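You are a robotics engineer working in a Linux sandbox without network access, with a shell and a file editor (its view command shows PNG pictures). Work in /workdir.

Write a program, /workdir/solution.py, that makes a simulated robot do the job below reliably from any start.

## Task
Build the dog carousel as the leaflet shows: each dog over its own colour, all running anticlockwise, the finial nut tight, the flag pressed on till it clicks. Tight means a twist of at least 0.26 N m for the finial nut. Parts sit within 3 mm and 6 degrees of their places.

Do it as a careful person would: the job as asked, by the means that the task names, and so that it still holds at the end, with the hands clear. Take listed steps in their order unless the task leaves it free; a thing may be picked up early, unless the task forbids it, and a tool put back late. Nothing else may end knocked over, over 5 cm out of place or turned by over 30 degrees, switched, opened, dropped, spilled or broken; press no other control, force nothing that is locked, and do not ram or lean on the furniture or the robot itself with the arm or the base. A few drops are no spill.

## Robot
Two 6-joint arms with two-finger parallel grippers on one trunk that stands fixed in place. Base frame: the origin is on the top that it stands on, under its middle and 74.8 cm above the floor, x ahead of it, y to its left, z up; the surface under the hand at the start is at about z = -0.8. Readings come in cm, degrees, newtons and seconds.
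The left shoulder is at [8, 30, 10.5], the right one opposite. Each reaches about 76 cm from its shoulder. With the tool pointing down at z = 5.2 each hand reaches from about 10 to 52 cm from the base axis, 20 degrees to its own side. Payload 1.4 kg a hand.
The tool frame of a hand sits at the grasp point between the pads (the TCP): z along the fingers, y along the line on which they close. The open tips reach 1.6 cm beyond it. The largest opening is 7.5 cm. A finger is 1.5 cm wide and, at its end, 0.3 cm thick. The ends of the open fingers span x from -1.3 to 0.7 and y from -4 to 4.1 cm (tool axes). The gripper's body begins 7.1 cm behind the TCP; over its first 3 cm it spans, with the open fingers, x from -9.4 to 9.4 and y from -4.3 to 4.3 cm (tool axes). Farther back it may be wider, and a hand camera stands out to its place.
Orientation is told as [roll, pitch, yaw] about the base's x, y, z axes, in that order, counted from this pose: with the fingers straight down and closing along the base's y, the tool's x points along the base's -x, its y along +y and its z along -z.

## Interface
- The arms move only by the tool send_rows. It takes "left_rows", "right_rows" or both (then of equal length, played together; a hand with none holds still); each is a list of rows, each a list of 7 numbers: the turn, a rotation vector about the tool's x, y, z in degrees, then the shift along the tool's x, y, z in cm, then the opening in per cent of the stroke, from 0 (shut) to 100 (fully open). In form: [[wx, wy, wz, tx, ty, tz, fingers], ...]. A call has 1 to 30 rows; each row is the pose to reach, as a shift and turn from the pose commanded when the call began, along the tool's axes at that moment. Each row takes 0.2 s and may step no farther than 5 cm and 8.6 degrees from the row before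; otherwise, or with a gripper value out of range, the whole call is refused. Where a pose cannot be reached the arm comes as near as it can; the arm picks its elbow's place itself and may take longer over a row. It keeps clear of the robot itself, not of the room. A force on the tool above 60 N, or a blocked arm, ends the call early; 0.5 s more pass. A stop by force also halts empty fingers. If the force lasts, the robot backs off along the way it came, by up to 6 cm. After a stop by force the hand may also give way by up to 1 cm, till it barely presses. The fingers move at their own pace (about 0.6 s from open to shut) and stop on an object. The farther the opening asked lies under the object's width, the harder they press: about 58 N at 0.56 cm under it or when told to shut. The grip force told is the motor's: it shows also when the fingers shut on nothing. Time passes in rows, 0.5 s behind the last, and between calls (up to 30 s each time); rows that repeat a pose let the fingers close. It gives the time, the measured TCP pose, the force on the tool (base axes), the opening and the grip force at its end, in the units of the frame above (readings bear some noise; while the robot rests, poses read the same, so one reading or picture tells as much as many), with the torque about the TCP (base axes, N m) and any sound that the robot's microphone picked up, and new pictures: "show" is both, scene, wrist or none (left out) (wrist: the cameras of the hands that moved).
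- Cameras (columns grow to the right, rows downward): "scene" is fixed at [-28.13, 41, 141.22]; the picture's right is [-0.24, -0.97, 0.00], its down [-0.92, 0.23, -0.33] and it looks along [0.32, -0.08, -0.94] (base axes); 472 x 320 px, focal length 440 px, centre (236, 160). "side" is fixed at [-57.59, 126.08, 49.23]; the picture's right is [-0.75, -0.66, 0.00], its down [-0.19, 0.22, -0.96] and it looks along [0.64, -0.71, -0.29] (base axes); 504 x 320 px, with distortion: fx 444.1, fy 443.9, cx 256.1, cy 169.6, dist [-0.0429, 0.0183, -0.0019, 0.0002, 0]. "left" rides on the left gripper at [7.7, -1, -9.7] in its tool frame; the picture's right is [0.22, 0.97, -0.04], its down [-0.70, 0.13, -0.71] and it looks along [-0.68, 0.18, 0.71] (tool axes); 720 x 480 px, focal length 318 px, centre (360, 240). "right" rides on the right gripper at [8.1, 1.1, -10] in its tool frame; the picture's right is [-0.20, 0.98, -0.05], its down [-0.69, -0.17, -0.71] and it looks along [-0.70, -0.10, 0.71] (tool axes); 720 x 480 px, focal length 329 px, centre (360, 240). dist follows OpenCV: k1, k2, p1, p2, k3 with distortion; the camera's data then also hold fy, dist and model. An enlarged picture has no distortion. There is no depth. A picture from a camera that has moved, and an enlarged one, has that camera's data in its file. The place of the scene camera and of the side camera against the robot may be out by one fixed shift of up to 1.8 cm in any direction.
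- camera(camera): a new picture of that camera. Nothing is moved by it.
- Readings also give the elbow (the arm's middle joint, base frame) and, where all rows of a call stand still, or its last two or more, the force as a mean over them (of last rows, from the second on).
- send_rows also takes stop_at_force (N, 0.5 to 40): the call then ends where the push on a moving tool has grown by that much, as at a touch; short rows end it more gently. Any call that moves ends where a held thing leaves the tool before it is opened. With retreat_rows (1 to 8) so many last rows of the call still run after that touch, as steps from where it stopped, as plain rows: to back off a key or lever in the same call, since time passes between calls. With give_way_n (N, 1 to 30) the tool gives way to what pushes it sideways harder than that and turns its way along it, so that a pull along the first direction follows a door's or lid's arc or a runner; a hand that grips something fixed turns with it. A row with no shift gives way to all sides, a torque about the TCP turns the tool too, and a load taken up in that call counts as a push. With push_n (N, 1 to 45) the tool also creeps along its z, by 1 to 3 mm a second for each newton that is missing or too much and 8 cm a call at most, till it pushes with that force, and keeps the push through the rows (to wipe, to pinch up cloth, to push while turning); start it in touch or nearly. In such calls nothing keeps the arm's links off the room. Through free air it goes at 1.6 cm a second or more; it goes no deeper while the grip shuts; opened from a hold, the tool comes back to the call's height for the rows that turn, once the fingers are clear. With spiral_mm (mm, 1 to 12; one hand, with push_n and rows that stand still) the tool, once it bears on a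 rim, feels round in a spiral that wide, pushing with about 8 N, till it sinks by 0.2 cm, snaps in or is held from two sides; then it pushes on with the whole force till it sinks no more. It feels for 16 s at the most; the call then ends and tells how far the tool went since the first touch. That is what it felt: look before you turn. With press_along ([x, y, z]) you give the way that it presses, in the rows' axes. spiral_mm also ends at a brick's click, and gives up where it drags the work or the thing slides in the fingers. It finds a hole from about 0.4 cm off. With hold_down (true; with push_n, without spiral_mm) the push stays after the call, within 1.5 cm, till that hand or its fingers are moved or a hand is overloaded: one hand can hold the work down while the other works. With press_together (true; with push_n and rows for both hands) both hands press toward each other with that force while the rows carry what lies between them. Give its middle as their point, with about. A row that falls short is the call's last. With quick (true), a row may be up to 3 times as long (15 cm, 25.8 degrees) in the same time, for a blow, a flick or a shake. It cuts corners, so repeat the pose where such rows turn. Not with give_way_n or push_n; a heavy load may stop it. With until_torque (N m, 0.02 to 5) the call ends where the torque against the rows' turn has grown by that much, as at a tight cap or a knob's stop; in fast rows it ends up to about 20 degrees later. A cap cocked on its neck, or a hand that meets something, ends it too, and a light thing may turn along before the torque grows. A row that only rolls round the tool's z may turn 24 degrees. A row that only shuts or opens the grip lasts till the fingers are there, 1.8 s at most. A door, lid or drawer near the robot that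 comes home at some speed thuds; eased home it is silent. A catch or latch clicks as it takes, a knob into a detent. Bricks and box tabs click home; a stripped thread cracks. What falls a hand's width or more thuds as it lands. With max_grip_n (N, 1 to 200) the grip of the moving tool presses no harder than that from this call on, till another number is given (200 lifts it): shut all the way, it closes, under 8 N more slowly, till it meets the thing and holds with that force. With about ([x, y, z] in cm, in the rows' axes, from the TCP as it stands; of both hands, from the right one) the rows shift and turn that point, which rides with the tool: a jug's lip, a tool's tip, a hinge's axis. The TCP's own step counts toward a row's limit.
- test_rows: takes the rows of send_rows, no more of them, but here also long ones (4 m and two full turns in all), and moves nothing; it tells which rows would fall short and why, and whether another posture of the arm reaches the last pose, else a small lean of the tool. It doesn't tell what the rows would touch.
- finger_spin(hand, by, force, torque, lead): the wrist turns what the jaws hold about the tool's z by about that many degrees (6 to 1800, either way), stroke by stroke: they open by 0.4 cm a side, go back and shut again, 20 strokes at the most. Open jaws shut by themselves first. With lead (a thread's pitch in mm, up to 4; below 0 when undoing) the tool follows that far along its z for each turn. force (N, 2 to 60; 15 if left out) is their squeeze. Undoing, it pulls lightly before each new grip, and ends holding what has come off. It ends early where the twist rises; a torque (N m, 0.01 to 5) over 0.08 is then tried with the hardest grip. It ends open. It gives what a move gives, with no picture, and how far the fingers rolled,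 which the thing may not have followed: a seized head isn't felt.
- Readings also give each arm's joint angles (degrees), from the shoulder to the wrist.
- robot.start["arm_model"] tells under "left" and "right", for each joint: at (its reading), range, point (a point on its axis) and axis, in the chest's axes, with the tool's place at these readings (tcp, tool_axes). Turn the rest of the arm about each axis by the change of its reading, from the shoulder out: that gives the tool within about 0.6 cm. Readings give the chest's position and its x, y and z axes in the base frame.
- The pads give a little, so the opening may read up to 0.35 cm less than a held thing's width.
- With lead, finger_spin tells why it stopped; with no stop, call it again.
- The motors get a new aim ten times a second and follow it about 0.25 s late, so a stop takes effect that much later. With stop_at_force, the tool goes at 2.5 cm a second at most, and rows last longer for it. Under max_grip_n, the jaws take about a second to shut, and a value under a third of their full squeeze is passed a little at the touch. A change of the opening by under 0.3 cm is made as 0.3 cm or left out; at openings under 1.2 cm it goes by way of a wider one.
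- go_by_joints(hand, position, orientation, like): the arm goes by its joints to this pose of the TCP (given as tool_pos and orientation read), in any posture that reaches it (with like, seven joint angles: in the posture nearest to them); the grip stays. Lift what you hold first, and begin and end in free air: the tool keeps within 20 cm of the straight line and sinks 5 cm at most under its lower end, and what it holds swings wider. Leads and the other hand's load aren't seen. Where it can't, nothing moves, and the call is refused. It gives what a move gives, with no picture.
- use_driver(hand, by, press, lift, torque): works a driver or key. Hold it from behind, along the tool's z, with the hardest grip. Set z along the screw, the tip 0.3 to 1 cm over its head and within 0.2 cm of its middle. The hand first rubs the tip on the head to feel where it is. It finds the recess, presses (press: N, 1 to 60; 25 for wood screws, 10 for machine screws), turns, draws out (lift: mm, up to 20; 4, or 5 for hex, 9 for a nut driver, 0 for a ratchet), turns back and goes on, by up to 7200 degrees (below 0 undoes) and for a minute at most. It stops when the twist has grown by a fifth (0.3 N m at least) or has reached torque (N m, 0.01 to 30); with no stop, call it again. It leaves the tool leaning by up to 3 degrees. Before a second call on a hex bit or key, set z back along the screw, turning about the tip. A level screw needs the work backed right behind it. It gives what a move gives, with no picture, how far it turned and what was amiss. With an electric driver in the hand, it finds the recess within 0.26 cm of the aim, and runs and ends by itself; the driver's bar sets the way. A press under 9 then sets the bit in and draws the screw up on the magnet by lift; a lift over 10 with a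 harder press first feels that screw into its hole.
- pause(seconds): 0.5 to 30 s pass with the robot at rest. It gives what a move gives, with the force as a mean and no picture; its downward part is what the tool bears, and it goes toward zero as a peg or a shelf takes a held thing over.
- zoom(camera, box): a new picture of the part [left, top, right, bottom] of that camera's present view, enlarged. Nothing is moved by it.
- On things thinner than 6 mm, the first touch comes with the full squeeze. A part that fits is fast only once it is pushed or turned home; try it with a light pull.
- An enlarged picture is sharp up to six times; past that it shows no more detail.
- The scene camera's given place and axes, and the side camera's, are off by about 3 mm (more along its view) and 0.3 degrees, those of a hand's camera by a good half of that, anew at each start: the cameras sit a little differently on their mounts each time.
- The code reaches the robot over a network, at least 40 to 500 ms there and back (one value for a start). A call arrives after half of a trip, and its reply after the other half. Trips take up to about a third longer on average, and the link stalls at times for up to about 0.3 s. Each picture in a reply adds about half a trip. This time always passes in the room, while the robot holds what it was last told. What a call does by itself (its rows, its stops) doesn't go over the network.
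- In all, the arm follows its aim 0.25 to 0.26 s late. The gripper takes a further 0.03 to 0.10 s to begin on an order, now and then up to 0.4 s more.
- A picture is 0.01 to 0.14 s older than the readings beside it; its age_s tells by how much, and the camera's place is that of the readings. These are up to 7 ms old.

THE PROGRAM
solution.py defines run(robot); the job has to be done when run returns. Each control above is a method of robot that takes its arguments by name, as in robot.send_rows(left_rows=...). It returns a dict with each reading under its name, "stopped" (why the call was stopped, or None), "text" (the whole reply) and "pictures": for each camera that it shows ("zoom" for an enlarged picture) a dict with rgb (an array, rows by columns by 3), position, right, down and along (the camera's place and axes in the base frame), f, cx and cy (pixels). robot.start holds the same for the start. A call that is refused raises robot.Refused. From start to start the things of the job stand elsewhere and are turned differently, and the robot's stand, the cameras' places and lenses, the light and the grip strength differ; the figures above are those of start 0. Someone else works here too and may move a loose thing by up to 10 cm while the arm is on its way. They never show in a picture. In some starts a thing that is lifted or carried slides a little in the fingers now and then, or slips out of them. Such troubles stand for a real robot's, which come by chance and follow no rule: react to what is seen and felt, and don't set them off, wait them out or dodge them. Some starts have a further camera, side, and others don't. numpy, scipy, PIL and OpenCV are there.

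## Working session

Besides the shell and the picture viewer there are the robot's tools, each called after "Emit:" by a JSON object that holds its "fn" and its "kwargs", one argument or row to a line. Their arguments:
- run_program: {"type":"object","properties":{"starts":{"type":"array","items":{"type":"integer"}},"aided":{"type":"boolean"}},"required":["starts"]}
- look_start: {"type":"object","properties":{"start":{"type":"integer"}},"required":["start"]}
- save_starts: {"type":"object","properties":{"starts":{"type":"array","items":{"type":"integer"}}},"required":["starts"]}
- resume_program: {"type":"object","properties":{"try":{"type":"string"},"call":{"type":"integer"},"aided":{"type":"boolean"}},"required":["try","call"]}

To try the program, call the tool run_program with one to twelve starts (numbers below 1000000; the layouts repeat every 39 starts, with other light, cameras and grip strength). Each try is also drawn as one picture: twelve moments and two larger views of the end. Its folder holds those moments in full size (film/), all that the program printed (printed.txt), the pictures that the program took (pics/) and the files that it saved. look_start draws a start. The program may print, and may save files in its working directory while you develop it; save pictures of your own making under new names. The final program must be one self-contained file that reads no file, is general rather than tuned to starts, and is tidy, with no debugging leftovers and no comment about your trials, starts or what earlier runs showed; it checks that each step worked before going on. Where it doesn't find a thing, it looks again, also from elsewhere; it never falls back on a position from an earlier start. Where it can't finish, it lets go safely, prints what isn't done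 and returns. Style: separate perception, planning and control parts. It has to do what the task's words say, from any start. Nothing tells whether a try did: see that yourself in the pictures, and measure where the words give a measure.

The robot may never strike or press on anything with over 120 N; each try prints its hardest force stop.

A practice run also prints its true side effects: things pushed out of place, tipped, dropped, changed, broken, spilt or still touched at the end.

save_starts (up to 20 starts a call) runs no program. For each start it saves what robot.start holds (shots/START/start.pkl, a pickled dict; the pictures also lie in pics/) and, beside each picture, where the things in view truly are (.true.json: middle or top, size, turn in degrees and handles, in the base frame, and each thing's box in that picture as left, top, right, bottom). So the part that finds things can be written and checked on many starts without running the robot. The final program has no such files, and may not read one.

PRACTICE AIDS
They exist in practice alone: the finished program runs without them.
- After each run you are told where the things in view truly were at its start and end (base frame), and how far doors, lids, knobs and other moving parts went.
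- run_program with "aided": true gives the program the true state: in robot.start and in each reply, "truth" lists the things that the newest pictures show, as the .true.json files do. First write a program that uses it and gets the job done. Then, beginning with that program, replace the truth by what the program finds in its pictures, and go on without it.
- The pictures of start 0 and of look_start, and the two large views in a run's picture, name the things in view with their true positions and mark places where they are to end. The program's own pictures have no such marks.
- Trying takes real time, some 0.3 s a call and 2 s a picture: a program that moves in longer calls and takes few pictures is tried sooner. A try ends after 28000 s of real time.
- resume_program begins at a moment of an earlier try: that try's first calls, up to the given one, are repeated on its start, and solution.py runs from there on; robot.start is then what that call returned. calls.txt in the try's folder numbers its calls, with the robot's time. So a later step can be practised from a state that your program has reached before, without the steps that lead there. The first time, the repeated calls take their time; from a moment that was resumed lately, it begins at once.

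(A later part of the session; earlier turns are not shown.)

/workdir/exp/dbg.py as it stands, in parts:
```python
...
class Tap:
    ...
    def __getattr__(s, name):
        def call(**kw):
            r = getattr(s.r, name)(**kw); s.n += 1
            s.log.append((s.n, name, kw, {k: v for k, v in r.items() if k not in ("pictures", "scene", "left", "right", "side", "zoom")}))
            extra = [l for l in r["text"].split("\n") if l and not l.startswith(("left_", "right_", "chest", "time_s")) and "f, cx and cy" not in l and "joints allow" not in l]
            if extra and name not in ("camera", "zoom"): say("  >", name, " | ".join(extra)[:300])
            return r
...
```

```bash
cd /workdir && export OMP_NUM_THREADS=1; sed -i 's/"chest", "time_s"))/"chest", "time_s", "stops so far"))/' exp/dbg.py; sed -i "s/| grep -E '^\\\\\[' |/| grep -E '^\\\\[' | grep -v 'so far: [0-9]*\$' |/" dev/lg; dev/lg runs/036_start62 'press|lower|snap|plan flag' 150 | awk '$1>=1466' | sed -E 's/T\[[^]]*\]//' ; echo; dev/lg runs/036_start33 'press|lower|snap|plan flag|TROUBLE|stopped' 150 | sed -n '/plan flag/,$p' | sed -E 's/T\[[^]]*\]//' | head -70
```

```text
1466 plan flag [31.21 23.58 18.5]y70t1.6 left w0.6 lean35 q[27. -18. 102. 70. 116. 49.] drop0.0 c1.3 
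1488 lower 5 calls, short .02 F[.1 -.8 1.6]
1489 press 8 F[-4.5 -1. 4.6]  err[-.78 -.55 -.22 -.57] 
1490 press 8 F[.9 1.1 5.6]  err[-1.08 -.89 -.39 -.78] 
1491 press 14 F[.9 .2 9.6]  err[-1.09 -1.12 -.38 -.99] 
1492 press 14 F[.2 -1.6 1.]  err[-1.32 -3.41 .53 -3.2] 
1493 press 20 F[.2 -.6 -.7]  err[-1.59 -3.99 .38 -3.88] 
1494 press 0 F[-.5 -.4 -1.7]  err[-.15 -.26 -.18 -.58] 
1498 plan flag [31.05 23.6 19.04]y59t1.3 left w0.6 lean41 q[28. -26. 108. 62. 115. 38.] drop0.0 c2.4 
1517 lower 4 calls, short .04 F[1.5 -2.4 2.3]
1518 press 8 F[.9 -.8 7.]  err[-.18 -.27 -.1 -.29] 
1519 press 8 F[. -1.2 5.7]  err[-.21 -.25 -.03 -.32] 
1520 press 14 F[-.4 -2.5 12.1]  err[-.4 -.43 -.03 -.68] 
1521 press 14 F[1.2 -1. 2.8]  err[-1.4 -4.34 1.26 -4.24] 
1522 press 20 F[1.6 .8 .9]  err[-1.37 -5.87 1.62 -5.32] 
1523 press 0 F[1.6 1.3 -1.4]  err[.01 -.49 .1 -.47] 
1527 plan flag [31.04 23.68 19.02]y45t0.8 left w0.6 lean41 q[22. -29. 111. 57. 104. 20.] drop0.0 c2.8 
1530 plan flag [31.1 23.63 19.]y26t1.3 left w0.6 lean39 q[15. -29. 110. 57. 89. -1.] drop0.0 c2.1 
1546 lower 2 calls, short -.00 F[2. .8 2.1]
1547 press 8 F[. 1.1 6.5]  err[-.12 -.89 .18 -.78] 
1548 press 8 F[-1.6 -.2 -1.]  err[.21 -2.58 .78 -2.83] 
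1549 press 14 F[-2.5 1.4 -.6]  err[.11 -4.02 1.04 -3.94] 
1550 press 0 F[.9 .2 -.6]  err[.08 -.42 .2 -.57] 
1554 plan flag [31.05 23.69 19.01]y16t0.5 left w0.6 lean40 q[8. -29. 111. 58. 76. -13.] drop0.0 c2.5 
1575 lower 4 calls, short .03 F[1.6 .4 3.1]
1576 press 8 F[-1.4 .7 -2.8]  err[.27 -1.98 .5 -2.18] 
1577 press 0 F[-.6 1.5 -2.7]  err[.02 -.14 .05 -.47] 
1582 plan flag [31.01 23.7 19.02]y4 left w0.6 lean22 q[16. -13. 94. 74. 92. 7.] drop0.0 c2.4 
1590 plan flag [31.07 23.7 19.02]y-16t0.5 left w0.6 lean40 q[-2. -18. 102. 73. 55. -53.] drop0.0 c2.1 
1614 lower 10 calls, short .04 F[1.2 1.5 .7]
1615 press 8 F[1.9 2.2 6.7]  err[.38 -.08 .17 -.21] 
1616 press 8 F[1.1 -1.7 6.2]  err[.24 -.11 .22 -.24] 
1617 press 14 F[-.4 1.1 11.1]  err[.27 -.22 .27 -.36] 
1618 press 14 F[1.4 1.2 12.6]  err[.59 -.23 .32 -.37] 
1619 press 20 F[-.1 -.9 15.6]  err[.67 -.27 .45 -.65] 
1620 press 20 F[3.8 1.7 3.8]  err[2.05 -3.99 2.18 -4.17] 
1621 press 27 F[-3.6 -1.3 -3.7]  err[2.24 -5.01 2.78 -5.19] 
1622 > send_rows heard: snap
1622 press 0 F[.4 .7 -3.]  err[-.09 .11 .2 -.33] 

94 plan flag [45.41 22.54 1.17]y56t90.0 left w1.5 lean16 q[12. 28. 94. 42. 84. -21.] drop0.0 c1.9 RELAY [46.26 21.75 1.17]y-177t90.0
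112 lower 4 calls, short -.07 F[-5.4 1.3 .3]
157 lower 15 calls, short .05 F[2.9 -2.2 1.9]
180 lower 23 calls, short -.11 F[.1 -.6 2.1]
231 lower 21 calls, short -.10 F[1.8 .3 3.2]
251 lower 20 calls, short .03 F[4.3 -1.5 1.8]
299 lower 17 calls, short .02 F[-5.4 2.7 -1.2]
302 lower 3 calls, short .29 F[1.1 . .9]
346 lower 13 calls, short -.04 F[1. -.2 1.6]
350 lower 4 calls, short .18 F[-4.3 .9 -.5]
402 lower 19 calls, short .00 F[. . .1]
407 lower 5 calls, short .19 F[-.7 .6 .3]
447 lower 14 calls, short -.01 F[1.7 -.1 1.8]
451 lower 4 calls, short .21 F[-4.1 .8 1.]
495 lower 15 calls, short .01 F[. .6 1.3]
499 lower 4 calls, short .25 F[-1. .8 1.]
537 lower 15 calls, short -.01 F[-2.8 .8 1.1]
541 lower 4 calls, short .25 F[-.6 .9 3.3]
587 lower 13 calls, short .02 F[2.1 .3 2.]
599 lower 12 calls, short -.05 F[2.8 .5 2.5]
630 lower 6 calls, short .53 F[.1 3.6 1.7]
679 lower 11 calls, short -.03 F[4.5 -2. 1.9]
689 lower 10 calls, short -.11 F[-.4 -.5 1.7]
713 lower 3 calls, short .03 F[3.2 1. 1.2]
756 lower 12 calls, short -.11 F[4.8 -1.9 1.6]
765 lower 9 calls, short .02 F[-.7 .7 -.1]
780 !! TROUBLE the left arm was stopped
787 !! TROUBLE the left arm was stopped
794 !! TROUBLE the left arm was stopped
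817 lower 7 calls, short .04 F[1.2 -1.5 4.5]
865 lower 16 calls, short .04 F[1.1 -1.5 1.6]
878 lower 13 calls, short -.00 F[-1. -.3 2.3]
917 lower 13 calls, short .01 F[.6 -.4 4.5]
928 lower 11 calls, short -.05 F[1.2 .3 1.7]
976 lower 13 calls, short -.03 F[-1.1 1. .7]
981 lower 5 calls, short -.01 F[.4 .5 1.8]
1136 lower 26 calls, short -.05 F[3.3 -.5 -1.1]
1144 lower 8 calls, short -.06 F[4.1 -1.6 1.2]
1198 lower 26 calls, short -.10 F[4.1 -.7 2.6]
1208 lower 10 calls, short .17 F[-1.9 .7 2.1]
1253 lower 13 calls, short .67 F[-3.7 1. -4.1]
1254 press 9 F[1.8 -2.4 9.8]  err[.4 -.04 -.03 -.07] 
1255 press 9 F[-1.5 -.6 5.7]  err[.39 -.11 -.13 -.15] 
1256 press 0 F[4.3 -1.2 5.5]  err[.04 .02 -.04 .12] 
1272 press 9 F[3.3 -1.7 9.7]  err[-.16 -.07 -.07 -.12] 
1273 press 9 F[-6.7 -1.7 2.6]  err[-.22 -.15 -.07 -.16] 
1274 press 0 F[-2.8 . -.4]  err[-.15 -. -.12 .1] 
1284 press 9 F[2.2 -1.9 10.]  err[.74 -.04 .02 -.13] 
1285 press 9 F[-3.1 -1.2 5.3]  err[.38 -.1 -.11 -.16] 
1286 press 0 F[3.7 .7 2.3]  err[-.01 .03 -.17 .09] 
1293 press 9 F[2.4 -1.9 10.7]  err[.55 -.01 .05 -.13] 
1294 press 9 F[-3.2 -.9 5.8]  err[.12 -.04 -.08 -.17] 
1295 press 0 F[1.4 . 2.4]  err[-.21 .03 -.16 .12] 
1302 press 9 F[2.2 -2.1 9.3]  err[1.05 -.02 -. -.08] 
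1303 press 9 F[-3.1 .3 4.3]  err[.23 -.04 -.04 -.15] 
1304 press 0 F[-.5 -.1 .4]  err[.04 .06 -.07 .13] 
1311 press 9 F[-1.2 -1.4 7.1]  err[.44 -.04 .01 -.09] 
1312 press 9 F[-4.2 -1.5 4.2]  err[.08 -.1 -.03 -.13] 
1313 press 0 F[-.6 -.4 -.3]  err[.05 .02 -.15 .12] 
1320 press 9 F[.1 -2. 9.5]  err[.5 -.03 .04 -.13] 
1321 press 9 F[-4.8 -1.3 3.9]  err[-.37 -.05 -.02 -.17] 
1322 press 0 F[-3.1 .6 .4]  err[-.11 .03 -.09 .12] 
1329 press 9 F[2.1 -1.8 11.]  err[.6 -.05 -.02 -.07] 
1330 press 9 F[-1.1 -2.1 5.7]  err[.62 -.07 . -.13] 
1331 press 0 F[1.6 . 2.]  err[-.05 .01 -.15 .1] 
1339 press 9 F[2.6 -2.4 8.4]  err[.69 -.04 -.04 -.09] 
1340 press 9 F[-4.3 -.8 4.8]  err[.43 -.06 -.03 -.14] 
1341 press 0 F[-.1 . -.4]  err[-.11 .01 -.19 .09] 
1348 press 9 F[3.3 -1.6 10.4]  err[.64 -.02 . -.1] 
1349 press 9 F[-3.4 -1.9 4.8]  err[.21 -.03 .01 -.16] 
```

```bash
cd /workdir && export OMP_NUM_THREADS=1; dev/lg runs/036_start33 'press|snap|plan flag|TROUBLE|stopped' 130 | awk '$1>1500' | sed -n '/plan flag/,$p' | sed -E 's/T\[[^]]*\]//' | grep -v 'press 0' | head -64; for d in runs/036_start{21,25,28,29,30,31,32,34} runs/033_start{13,16,17,20,22,24,26}; do echo $d $(dev/lg $d 'plan flag.*w0.6' | sed 's/.*lean/lean/') '|' $(dev/lg $d 'press|snap' | grep -A1 snap | tail -1| sed -E 's/T\[[^]]*\]//'); done
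```

```text
1584 plan flag [46.33 21.63 1.17]y-178t90.0 left w1.5 lean20 q[-2. 34. 92. 54. 70. 90.] drop0.0 c1.7 
1651 plan flag [34.46 21.1 18.98]y40t0.4 left w0.6 lean40 q[24. -18. 106. 55. 103. 16.] drop0.0 c1.0 
1677 press 8 F[-3. .5 4.6]  err[-.2 -.15 -.02 -.25] 
1678 press 8 F[-.5 .3 4.4]  err[-.03 -.16 -.06 -.25] 
1679 press 14 F[1.6 -.4 12.5]  err[. -.32 .04 -.42] 
1680 press 14 F[.3 -1.5 15.]  err[.17 -.3 .04 -.42] 
1681 press 20 F[2. . 15.9]  err[-.07 -.33 -.03 -.8] 
1682 press 20 F[1.3 -1.2 16.8]  err[.2 -.3 .03 -.83] 
1683 press 27 F[-1. -.9 21.9]  err[.13 -.46 .06 -1.11] 
1684 press 27 F[. .4 22.4]  err[.17 -.47 -.01 -1.12] 
1685 press 34 F[2.8 -1. 29.3]  err[-.03 -.55 -.05 -1.24] 
1686 > send_rows stops so far: 1 | stopped in row 7 (left hand): the arm was blocked (hand on something outside); the commanded po
1686 press 34 F[.4 .9 1.8]  err[.87 1.15 -.48 -.02] stopped in row 7 (left hand): the arm was blocked (hand on som
1690 !! TROUBLE the flag has not clicked
1691 plan flag [34.36 21.28 18.93]y12 left w0.6 lean40 q[14. -19. 106. 54. 78. -15.] drop0.0 c1.2 
1694 !! TROUBLE the flag has moved
1694 plan flag [34.34 21.28 18.95]y-5 left w0.6 lean22 q[19. -3. 87. 74. 90. -1.] drop0.0 c1.4 
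1726 press 8 F[-.1 1.2 8.6]  err[-.04 -.05 .03 -.08] 
1727 press 8 F[-1.5 .1 6.3]  err[. -.06 .06 -.1] 
1728 press 14 F[1.9 .1 16.5]  err[-.1 -.13 .01 -.16] 
1729 press 14 F[-1.3 .1 12.4]  err[-.26 -.16 .07 -.18] 
1730 press 20 F[-1. 1. 18.2]  err[-.23 -.21 .07 -.46] 
1731 press 20 F[-1.4 .1 18.8]  err[-.13 -.19 .14 -.45] 
1732 press 27 F[2.9 -1.6 26.2]  err[-.16 -.27 .17 -.79] 
1733 press 27 F[.5 -.5 24.3]  err[-.19 -.27 .16 -.8] 
1734 press 34 F[2.1 . 30.9]  err[-.23 -.33 .16 -.86] 
1736 press 34 F[.7 -1.8 6.2]  err[-.14 .02 .16 -.06] out of reach
1740 !! TROUBLE the flag has not clicked
1740 plan flag [34.3 21.21 18.95]y-5 left w0.6 lean28 q[24. -6. 91. 71. 105. 30.] drop0.0 c1.6 
1765 press 8 F[-1.1 .9 4.6]  err[-.1 -.1 -.04 -.14] 
1766 press 8 F[-2.1 . 5.3]  err[.05 -.1 -.01 -.16] 
1767 press 14 F[1.1 -.4 13.9]  err[-.05 -.18 -.07 -.27] 
1768 press 14 F[.7 .1 13.]  err[-.04 -.17 -.06 -.27] 
1769 press 20 F[.7 .2 18.1]  err[-.15 -.33 -.06 -.44] 
1770 press 20 F[.4 . 18.2]  err[-.05 -.3 -.03 -.47] 
1771 press 27 F[.1 -.4 21.2]  err[-.07 -.34 .01 -.91] 
1772 press 27 F[.9 -1.3 22.1]  err[.04 -.35 -.01 -.9] 
1773 press 34 F[2.3 -.2 28.8]  err[-.06 -.45 -.04 -.99] 
1774 press 34 F[.3 -.1 28.1]  err[-. -.45 -.04 -1.02] 
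1779 !! TROUBLE the flag has not clicked
1779 plan flag [34.32 21.34 18.95]y1 left w0.6 lean40 q[33. -8. 95. 72. 125. 57.] drop0.0 c2.1 
1805 press 8 F[1.6 -1.4 10.]  err[-.13 -.08 -.06 -.12] 
1806 press 8 F[1.1 -.4 7.6]  err[-.13 -.07 -.04 -.13] 
1807 press 14 F[. .4 12.2]  err[-.21 -.17 .02 -.26] 
1808 press 14 F[-.2 -.4 13.7]  err[-.34 -.15 -. -.26] 
1809 press 20 F[.4 . 18.3]  err[-.35 -.22 -.03 -.47] 
1810 press 20 F[-1.3 .7 16.9]  err[-.13 -.18 -.01 -.61] 
1811 press 27 F[.3 -.9 23.7]  err[-.27 -.34 -.02 -.88] 
1812 press 27 F[-1.5 1.6 22.2]  err[-.17 -.35 -.01 -.88] 
1813 press 34 F[1.8 -1.2 31.]  err[-.27 -.41 -.07 -.98] 
1814 press 34 F[-1.5 1.7 27.7]  err[-.38 -.4 -.08 -.99] 
1819 !! TROUBLE the flag has not clicked
1819 plan flag [34.32 21.46 18.96]y20 left w0.6 lean34 q[28. -8. 94. 69. 115. 43.] drop0.0 c3.2 
1841 press 8 F[.4 -1.5 8.2]  err[-.11 -.07 -.08 -.09] 
1842 press 8 F[-1.4 1.6 6.8]  err[-.25 -.09 -.11 -.09] 
1843 press 14 F[-2.1 .3 9.5]  err[-.34 -.24 -.06 -.24] 
1844 press 14 F[-.8 1. 13.]  err[-.45 -.24 -.19 -.22] 
1845 press 20 F[.8 .3 19.5]  err[-.43 -.34 -.1 -.44] 
1846 press 20 F[-.5 -.1 16.6]  err[-.43 -.27 -.13 -.54] 
1847 press 27 F[-.1 .3 22.5]  err[-.4 -.4 -.08 -.86] 
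1848 press 27 F[.4 .1 21.]  err[-.47 -.42 -.17 -.87] 
1849 press 34 F[2.2 .7 28.]  err[-.51 -.52 -.2 -.95] 
1850 press 34 F[-2.6 2.3 26.1]  err[-.41 -.48 -.15 -.97] 
1855 !! TROUBLE the flag has not clicked
runs/036_start21 lean40 q[-30. -7. 93. 55. 102. 17.] drop0.0 c1.0 | 1645 press 20 F[-.7 -1.1 15.2] err[.28 -.36 -.09 -.86]
runs/036_start25 lean28 q[-44. -3. 86. 68. 97. 3.] drop0.0 c0.5 | 1499 press 34 F[-2.7 -.4 25.8] err[.31 -.25 -.35 -1.26]
runs/036_start28 lean41 q[-32. -7. 95. 70. 56. -48.] drop0.0 c1.9 | 1749 press 20 F[.9 .7 17.7] err[.2 -.26 .1 -.59]
runs/036_start29 lean28 q[14. 16. 67. 65. 89. 3.] drop0.0 c0.3 | 1619 press 34 F[1.7 -.6 27.8] err[.27 -.42 .06 -1.64]
runs/036_start30 lean40 q[19. -11. 97. 55. 103. 19.] drop0.0 c1.0 | 1694 press 34 F[-.6 .5 29.3] err[-.05 -.51 -.08 -1.34]
runs/036_start31 lean40 q[41. 14. 73. 55. 107. 22.] drop0.0 c1.0 | 1816 press 14 F[2.2 2.6 15.3] err[.42 -.22 -.07 -.51]
runs/036_start32 lean34 q[. -7. 93. 70. 65. -42.] drop0.0 c1.1 | 1545 press 34 F[-.5 -.2 27.9] err[.52 -.34 .28 -1.02]
runs/036_start34 lean29 q[-7. -3. 86. 67. 86. -9.] drop0.0 c0.5 | 1573 press 20 F[2.2 .1 19.2] err[.18 -.32 .1 -.47]
runs/033_start13 lean40 q[-21. 2. 82. 66. 115. 37.] drop0.0 c1.4 | 1748 press 14 F[.5 .5 14.7] err[-.01 -.13 -.18 -.44]
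runs/033_start16 lean35 q[14. 2. 86. 61. 89. -2.] drop0.0 c0.8 | 1698 press 20 F[.6 -.5 19.8] err[.38 -.3 .2 -.74]
runs/033_start17 lean28 q[26. -5. 89. 69. 72. -33.] drop0.0 c0.5 | 1474 press 0 F[1.5 -.2 6.9] err[.26 .43 -.14 .99]
runs/033_start20 lean41 q[18. -5. 93. 54. 106. 16.] drop0.0 c1.0 | 1625 press 27 F[-1. .4 21.9] err[.11 -.37 .04 -1.16]
runs/033_start22 lean46 q[54. 16. 71. 43. 87. -4.] drop0.0 c1.4 | 1696 press 14 F[.3 1.5 13.5] err[.1 -.26 -.08 -.73]
runs/033_start24 lean34 q[43. 8. 76. 63. 99. 13.] drop0.0 c0.8 | 1515 press 8 F[2.4 -1.3 8.2] err[-.19 -.2 .04 -.25]
runs/033_start26 lean34 q[44. 8. 78. 58. 91. .] drop0.0 c0.5 | 1641 press 34 F[1. 1.2 31.1] err[.38 -.67 -.28 -1.56]
```

```bash
cd /workdir && wc -l src/*.py && ls && ls -d runs/* 2>/dev/null | tail -15; df -h /workdir | tail -1
```

```text
   188 src/a_geom.py
   216 src/b_shapes.py
   378 src/c_fit.py
   257 src/c_search.py
   372 src/c_vision.py
   265 src/d_space.py
   142 src/e_world.py
   337 src/f_plan.py
    79 src/g_views.py
   192 src/m_arm.py
   120 src/n_mover.py
   151 src/o_scout.py
   421 src/p_build.py
  3118 total
dev
exp
m
pics
runs
shots
solution.py
src
start0
v
runs/033_start27
runs/033_start28
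runs/033_start62
runs/034_start62
runs/035_start62
runs/036_start21
runs/036_start25
runs/036_start28
runs/036_start29
runs/036_start30
runs/036_start31
runs/036_start32
runs/036_start33
runs/036_start34
runs/036_start62
/dev/vda        252G   52G   30G  64% /
```

```bash
cd /workdir && cat src/p_build.py
```

```text
# ======================================================================================
# Control: the job
# ======================================================================================

NOMINAL_TABLE = 0.4
PATIENCE = 12  # attempts for one part
GRIP_FORCE = {"ceiling": 40, "roof": 40, "nut": 45, "flag": 60, "column": 30}
ENTRY = {  # how deep a part creeps at first, and from what depth on its pin or hole holds it
    "foot": (1.8, 1.3), "column": (1.8, 1.3), "pole": (1.4, 0.9), "ceiling": (2.8, 2.3), "roof": (2.8, 2.3),
    "nut": (1.1, 0.35), "flag": (1.0, 0.45), **dict.fromkeys(DOGS, (1.2, 0.8)),
}
HARDEST_GRIP = 200
RUNNING_FORCE, TIGHTENING_FORCES, CLICK_FORCES = 9, (16, 22, 10), (8, 14, 20, 27, 34)  # newtons down the mast
SWAY = 0.17
SNUG_TORQUE, ENOUGH_TORQUE, TIGHT_TORQUE = 0.15, 0.3, 0.38
ASKEW = 3.1
SWINGS, NUT_TURNS = (120, 100, 80, 50), 10


class Builder:
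    def __init__(self, robot):
        self.arms = [Arm(robot, name) for name in ("left", "right")]
        self.world = World(NOMINAL_TABLE)
        self.eyes = Eyes(robot, self.world, self.arms)
        self.planner = Planner(self.world, self.arms)
        self.mover = Mover(self.world, self.planner, self.arms)
        self.scout = Scout(self.world, self.eyes, self.mover)
        self.move, self.twist = None, 0.0

    def build(self):
        self.scout.survey()
        for end in ("ceiling", "flag", None):
            self.assemble(end)
            self.trim()

    def assemble(self, end):
        """Mounts part after part. A step that does not work out is planned afresh from what is seen then."""
        attempts = collections.Counter()
        while (due := self.planner.next_part()) and due.kind != end:
            early = (part for part in self.planner.endangered() if attempts[part] < 3)
            part = next(itertools.chain(filter(Part.holder, self.world.parts), early), due)
            attempts[part] += 1
            if attempts[part] > PATIENCE:
                raise Trouble(f"the {part.name} could not be mounted")
            with self.trying(part):
                self.advance(part, part is due)

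    def trim(self):
        """Turns those dogs straight that have gone askew on their poles."""
        dogs = [self.world.built(colour)[0] for colour in DOGS]
        for rounds_left in range(4, -1, -1):
            with self.trying(self.world.deck):
                for dog in dogs:
                    dog.sure = True
                self.scout.audit(dogs)
                for dog in 3 * dogs:
                    if self.askew(dog, ASKEW) and (move := self.planner.straightening(dog)):
                        with self.trying(dog):
                            self.straighten(dog, self.choose(dog, move))
                if rounds_left and self.world.built("nut") and any(self.askew(dog, ASKEW + 1) for dog in dogs):
                    self.swivel(*self.world.built("nut"))
                elif all(dog.known() and dog.sure for dog in dogs):
                    return

    def askew(self, part, limit):
        return part.kind in DOGS and part.done and part.known() and abs(self.world.skew(part)) > limit

    @contextlib.contextmanager
    def trying(self, part):
        try:
            yield
        except Trouble as trouble:
            print(f"Trying again: {trouble}")
            self.recover(part)

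    def advance(self, part, due):
        """Takes the next step with a part."""
        world = self.world
        if not self.scout.confirm() or world.unsettled or not (part.known() and world.deck.known()):
            world.unsettled = False
            self.scout.seek(part)
        elif part.parent is world.deck:
            {"nut": self.tighten, "flag": self.click}.get(part.kind, self.accept)(part)
            part.done = True
        else:
            held = [replace(self.move, hold=part.frame, cost=0.0)] if part.holder() else None
            move = self.choose(part, self.planner.move(part, due, held))
            if move.push is not None:
                self.shove(part, move)
                return
            if not held:
                self.take(part, move)
            (self.seat if move.final else self.lay)(part, move)

    def choose(self, part, move):
        if move is None:
            part.sure = False
            raise Trouble(f"the hands have no way to handle the {part.name}")
        self.move = move
        return move

    def recover(self, part):
        """Frees the hands after a step has failed, and takes note of the move and of what has slipped out."""
        if self.move and not self.world.unsettled:
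            tool = self.move.target @ inverse(self.move.hold) if part.holder() else self.move.tool
            part.failures.append((self.move.arm, tool))
        for arm in self.arms:
            with contextlib.suppress(Trouble):
                if part.parent is arm and not arm.holds(self.move.width):
                    self.dropped(part)
                if arm.opening == 0 and not self.world.on(arm) and self.move.push is None:
                    arm.open(self.move.width + LOOSEN_BY)
                self.mover.withdraw(arm)

    def dropped(self, part):
        """A part that slips out over its place may have fallen into it; elsewhere it has to be sought."""
        if self.world.deck.known() and norm((part.where() - self.world.seat(part))[:2, 3]) < 1.0:
            self.world.mount(part)
            part.sure = False
        else:
            part.lose()
            self.world.unsettled = True

    def retire(self):
        """Sets down what is still in a hand, and takes both hands away."""
        for arm in self.arms:
            with contextlib.suppress(Trouble):
                for part in self.world.on(arm):
                    self.lay(part, self.choose(part, self.planner.relay(part, [replace(self.move, hold=part.frame)])))
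        for arm in 2 * self.arms:
            with contextlib.suppress(Trouble):
                self.mover.park(arm)

    def undone(self):
        """What is left of the job."""
        return ([f"mounting the {part.name}" for part in self.world.parts if not part.done]
                + [f"turning the {part.name} straight" for part in self.world.parts if self.askew(part, 6.0)]
                + ["getting the finial nut tight"] * bool(self.twist < ENOUGH_TORQUE))

    def pictures(self, arm, watcher, *parts):
        pictures = [self.eyes.hand(arm)]
        if watcher:
            pictures.append(self.eyes.hand(watcher, self.world.outline(*parts)))
            self.eyes.register(pictures[1], ARM_ERROR)
        return pictures

    def approach(self, part, move):
        """Brings the ready hand high over a part."""
        arm = move.arm
        self.mover.make_room(arm, arm.kinematics.joints(move.tool))
        self.mover.ready(arm, (move.width + OPEN_BY) * (move.push is None))
        tools = [shifted(backed(move.tool, APPROACH), height * UP) for height in range(5)]
        room = np.minimum.accumulate(self.mover.space(arm).tool_clearance(tools, 1.0))
        self.mover.travel(arm, arm.kinematics.joints(tools[(room > room[0] - 0.1).sum() - 1]))

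    def aim(self, part, move, watcher=None):
        """Corrects the move's tool pose by a look at the part."""
        seen = self.eyes.locate(part, self.pictures(move.arm, watcher, part.parent or part, part))
        if seen is None:
            raise Trouble(f"the {part.name} is not where it was")
        if is_round(part.kind, seen):
            seen = seen @ spin(bearing((move.tool @ move.hold)[:3, 0]) - bearing(seen[:3, 0]))
        distance, angle = gap(seen, move.tool @ move.hold)
        if distance > 1.5 or angle > 15:
            raise Trouble(f"the {part.name} has moved")
        move.tool = seen @ inverse(move.hold)

    def descend(self, part, move, watcher=None):
        self.aim(part, move, watcher)
        move.arm.settle(backed(move.tool, APPROACH), 0.5, pace=1.5, tries=2)
        move.arm.settle(backed(move.tool, 1.6), 0.15, tries=3)
        self.aim(part, move, watcher)
        move.arm.settle(backed(move.tool, 0.35), 0.1, tries=2)

    def grasp(self, part, move, force=None):
        move.arm.settle(move.tool, 0.07, tries=4)
        move.arm.shut(force or GRIP_FORCE.get(part.kind, 22))
        if not move.arm.holds(move.width):
            part.sure = False
            raise Trouble(f"the fingers missed the {part.name}")

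    def take(self, part, move):
        """Picks a part up. A pole is first set upright, lest it jam in the rack."""
        arm = move.arm
        self.approach(part, move)
        if not self.scout.undisturbed():
            self.world.unsettled = True
            raise Trouble("something has been moved")
        self.descend(part, move)
        self.grasp(part, move)
        racked, frame = part.parent is self.world.rack, move.tool @ move.hold
        part.frame, part.parent, part.sure = move.hold, arm, True
        for hand in self.arms:
            hand.clicked = False
        if racked and angle_between(frame[:3, 2], UP) > 1.5:
            arm.settle(turned_about(move.tool, place(frame, 0.75 * UP), swing_onto(frame[:3, 2], UP)), 0.1, tries=3)
        arm.settle(shifted(arm.where(), LIFT * UP), tries=1)
        self.mover.withdraw(arm)

    def shove(self, part, move):
        """Pushes a part along the table, to be sought and taken anew."""
        self.approach(part, move)
        self.descend(part, move)
        move.arm.settle(move.tool, 0.1)
        for far in np.linspace(0, STAND_OFF + SHOVE, 5)[1:]:
            move.arm.settle(shifted(move.tool, far * unit(move.push)), pace=0.4, tries=1)
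        part.put(shifted(part.where(), move.push))
        part.lose()
        self.mover.withdraw(move.arm)

    def lay(self, part, move):
        """Sets a part down on the table, to be taken anew."""
        arm, tool = move.arm, move.target @ inverse(part.frame)
        self.mover.travel(arm, arm.kinematics.joints(shifted(tool, LIFT * UP)))
        arm.settle(shifted(tool, 0.8 * UP), 0.15)
        arm.lower(tool, 0.2)
        arm.open(move.width + LOOSEN_BY)
        frame = part.where()
        part.sure = frame[2, 2] > 0.9
        part.put(levelled(frame, self.world.table) if part.sure else move.target)
        arm.line(shifted(arm.where(), (LIFT + 1) * UP))

    def sight(self, part, move, watcher, doubt):
        """The tool pose with which the held part just meets its pin or hole, and the way up from there."""
        world, carrier = self.world, self.world.carrier(part.kind)
        pictures = self.pictures(move.arm, watcher, part, carrier)
        to_arm = self.eyes.measure(part, pictures, doubt)
        if to_arm is None:
            self.eyes.find_in_hand(part, pictures)
            to_arm = self.eyes.measure(part, pictures, 4.0)
        if to_arm is None:
            world.unsettled, carrier.sure = not self.scout.undisturbed(), False
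            raise Trouble(f"the {part.name} is not seen over its place")
        distance, angle = gap(part.frame, move.hold)
        if distance > 1.0 or angle > 7:
            raise Trouble(f"the {part.name} has shifted in the fingers")
        seat = world.seat(part)
        if part.kind not in DOGS:
            seat = pose(seat[:3, 3], levelled(inverse(to_arm) @ part.where(), 0)[:3, :3])
        if carrier is not world.deck:
            seat = carrier.where() @ spin(bearing(seat[:3, 0]) - bearing(carrier.where()[:3, 0]))
            seat = seat @ pose((LEVELS[part.kind][0] - LEVELS[carrier.kind][0]) * world.scale * UP)
        entry = to_arm @ seat @ pose(world.stroke(part.kind) * UP)
        return entry @ inverse(part.frame), entry[:3, 2]

    def seat(self, part, move):
        """Threads the held part onto its pin or into its hole, watched by both hand cameras."""
        world, arm, stroke = self.world, move.arm, self.world.stroke(part.kind)
        tool, (creep, held_from) = move.target @ inverse(part.frame), ENTRY[part.kind]
        tools = [shifted(tool, height * UP) for height in (stroke + HOVER, move.drop)]
        tools += clockwise(tool, move.target[:3, 3], [FIRST_TURN] * (part.kind == "nut"))
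        postures, mouth, eyes = arm.kinematics.solve(tools)[0], UP * DOG_BELLY * (part.kind in DOGS), []
        self.mover.travel(arm, postures[0])
        for attempt in range(6):
            if attempt % 3 == 0:
                marks = world.outline(part, world.carrier(part.kind))
                watcher = self.mover.watcher(arm, place(move.target, mouth + (stroke + 0.3) * UP), marks, postures, eyes)
                eyes += [watcher.eye()] if watcher else []
                entry, up = self.sight(part, move, watcher, 1.5)
                arm.settle(shifted(entry, 0.6 * up), 0.1, place(part.frame, mouth))
            entry, up = self.sight(part, move, watcher, 1.0)
            entry = shifted(entry, 0.1 * (attempt % 3 > 0) * heading(135 * attempt))
            arm.settle(shifted(entry, 0.35 * up), 0.08, place(part.frame, mouth))
            depth = creep - arm.lower(shifted(entry, -creep * up))
            if 0.45 < depth < held_from:
                depth = creep - arm.lower(shifted(entry, -creep * up), give=0.8)
            if depth > held_from:
                break
            arm.settle(shifted(entry, 0.6 * up), tries=1)
        else:
            raise Trouble(f"the {part.name} does not go into its place")
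        if part.kind == "nut":
            self.screw(part, arm, FIRST_TURN)
        elif part.kind != "flag":
            arm.lower(shifted(entry, (move.drop - stroke - 0.3 * (move.drop == 0)) * up), 0.5)
        arm.open(move.width + LOOSEN_BY)
        world.mount(part, max(stroke - depth, 0.25) * (part.kind in ("nut", "flag")))
        arm.line(backed(arm.where(), APPROACH) if part.kind == "flag" else shifted(entry, max(HOVER, 4.5 - stroke) * up), 1.5)
        self.verify(part, arm, watcher)

    def verify(self, part, arm, watcher):
        """Makes sure that a part is on its pin or in its hole."""
        if self.eyes.locate(part, self.pictures(arm, watcher, part, self.world.deck), 0.2) is None:
            raise Trouble(f"the {part.name} is not seen in its place")

    def accept(self, part):
        """A part that has stuck on its way down has to be taken off and put on anew."""
        if self.world.height(part) > 0.27:
            part.put(part.where())
            raise Trouble(f"the {part.name} has not slid home")

    def engage(self, part, move, swing=0.0):
        """Brings the fingers to a mounted part. Gives the arm that watches."""
        middle = place(part.where(), middle_of(part.kind))
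        postures = move.arm.kinematics.solve(clockwise(move.tool, middle, [0, swing / 2, swing]))[0]
        marks = self.world.outline(part, *([self.world.deck] if part.kind in DOGS else self.world.built("roof")))
        self.approach(part, move)
        watcher = self.mover.watcher(move.arm, middle, marks, [move.arm.joints, *postures])
        if watcher is None:
            self.mover.make_room(move.arm, postures)
        self.descend(part, move, watcher)
        return watcher

    def straighten(self, dog, move):
        """Turns a dog on its pole with the fingertips, by small steps and a look after each."""
        arm, sense, reach = move.arm, np.sign(self.world.skew(dog)), STAND_OFF - 0.2
        watcher = self.engage(dog, move)
        arm.settle(move.tool, 0.1)
        while (left := sense * self.world.skew(dog)) > 1.3 and reach < STAND_OFF + norm(move.push) + 0.5:
            reach += np.clip(0.015 * left, 0.07, 0.25)
            arm.settle(shifted(move.tool, reach * unit(move.push)), 0.08, tries=2)
            self.verify(dog, arm, watcher)
        arm.line(move.tool)
        arm.line(backed(move.tool, APPROACH))

    def swivel(self, nut):
        """Turns the whole carousel by its tight nut, so that other dogs come within reach."""
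        move, swing = self.planner.turning(nut, SWINGS, 1)
        self.engage(nut, self.choose(nut, move), swing)
        self.grasp(nut, move)
        arm, deck = move.arm, self.world.deck
        arm.follow(arm.kinematics.solve(clockwise(move.tool, nut.where()[:3, 3], np.linspace(0, swing, 15)))[0], 1.5)
        deck.put(deck.where() @ spin(twist(arm.where(), move.tool)[2]))
        arm.open(move.width + OPEN_BY)
        self.mover.withdraw(arm)

    def screw(self, nut, arm, swing):
        """Runs the held nut down, pressing so that the deck stays put. Tells whether it has met resistance."""
        angles = [0, 1, 2.5, 6, *np.linspace(12, swing - 7, int(swing / 8) - 1), swing - 2, swing]
        tools = clockwise(arm.where(), nut.where()[:3, 3], angles)
        arm.press(tools[:3], RUNNING_FORCE * np.array([0.5, 1, 1]))
        if arm.twist() < SNUG_TORQUE and arm.press(tools[3:], RUNNING_FORCE, until_torque=SNUG_TORQUE):
            return True
        snug = arm.twist() > SNUG_TORQUE
        arm.ease(RUNNING_FORCE)
        return snug

    def wrench(self, nut, arm, swing, force):
        """Turns the held nut on by small steps until it is tight or something slips. Gives the twist that it bore."""
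        start, axis, angle, twists = arm.where(), nut.where()[:3, 3], 0.0, [0.0] * 3
        arm.press([start] * 4, np.linspace(0, force, 5)[1:])
        while angle < swing and np.mean(twists[-3:]) < TIGHT_TORQUE and min(twists[-12:]) < SNUG_TORQUE:
            angle += np.clip(7 * (TIGHT_TORQUE - twists[-1]), 0.5, 2.5)
            if arm.press(clockwise(start, axis, [angle]), force):
                raise Trouble(f"the {arm.name} arm was stopped")
            twists.append(arm.twist())
        arm.ease(force)
        return max(np.mean(twists[-count:]) - 0.04 / count for count in (3, 6, 10))

    def tighten(self, nut):
        """Runs the nut down stroke by stroke, then tightens it."""
        move, swing = self.planner.turning(nut, SWINGS, TIGHTENING_FORCES[0])
        watcher = self.engage(nut, self.choose(nut, move), swing)
        arm, forces, snug = move.arm, list(2 * TIGHTENING_FORCES), False
        for _ in range(int(NUT_TURNS * 360 / swing) + len(forces)):
            self.grasp(nut, move, snug and HARDEST_GRIP)
            if snug:
                self.twist = self.wrench(nut, arm, swing, forces[0])
                snug = self.twist > SNUG_TORQUE
                del forces[:int(snug)]
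            else:
                snug = self.screw(nut, arm, swing)
            arm.open(move.width + OPEN_BY)
            if self.twist > ENOUGH_TORQUE or not forces:
                break
            turned = -twist(arm.where(), move.tool)[2]
            self.mover.go(arm, arm.kinematics.solve(clockwise(move.tool, nut.where()[:3, 3], np.linspace(turned, 0, 15)))[0])
            self.aim(nut, move, watcher)
        else:
            raise Trouble("the finial nut does not get tight")
        self.mover.withdraw(arm)
        self.verify(nut, arm, watcher)
        if self.world.height(nut) > 0.35:
            self.twist = 0.0
            raise Trouble("the finial nut is stiff before it is down")

    def push(self, arm):
        """Presses down ever harder till something clicks, swaying the force so that a cocked cap rights itself."""
        start = arm.where()
        ways = np.array([min(k, 20 - k, 3) / 3 * SWAY * heading(30 * k) - UP for k in range(1, 21)])
        for before, force in zip((0, *CLICK_FORCES), CLICK_FORCES):
            stopped = arm.press([start] * 4, np.linspace(before, force, 5)[1:])
            slipped = start[2, 3] - arm.where()[2, 3] > 1.1 + 0.03 * force
            if stopped or not (arm.clicked or slipped) and arm.press([start] * len(ways), force, ways):
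                return
            if arm.clicked or slipped:
                break
        arm.ease(force)

    def click(self, flag):
        """Sets the fingertips on the cap of the flag that sits loose on its peg, and presses it home."""
        if any(arm.clicked for arm in self.arms):
            return
        moves = (self.planner.turning(flag, [0], force)[0] for force in CLICK_FORCES[:0:-1])
        move = self.choose(flag, next(filter(None, moves), None))
        arm = move.arm
        watcher = self.engage(flag, move)
        tips, cap = place(move.tool, FINGER_TIPS), place(move.tool @ move.hold, CAP_HEIGHT * self.world.scale * UP)
        tool = shifted(move.tool, cap - np.average(tips, 0, np.exp(5 * (cap[2] - tips[:, 2]))))
        arm.settle(shifted(tool, 0.45 * UP), 0.07)
        arm.open(move.width)
        arm.lower(tool)
        self.push(arm)
        arm.open(move.width + OPEN_BY)
        arm.line(shifted(arm.where(), APPROACH * UP))
        if not arm.clicked:
            self.verify(flag, arm, watcher)
            raise Trouble("the flag has not clicked")


def run(robot):
    builder = Builder(robot)
    try:
        builder.build()
    except (Trouble, robot.Refused) as trouble:
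        print(f"Giving up: {trouble}")
    builder.retire()
    undone = builder.undone()
    print("Not done: " + ", ".join(undone) if undone else "The carousel is built.")
```

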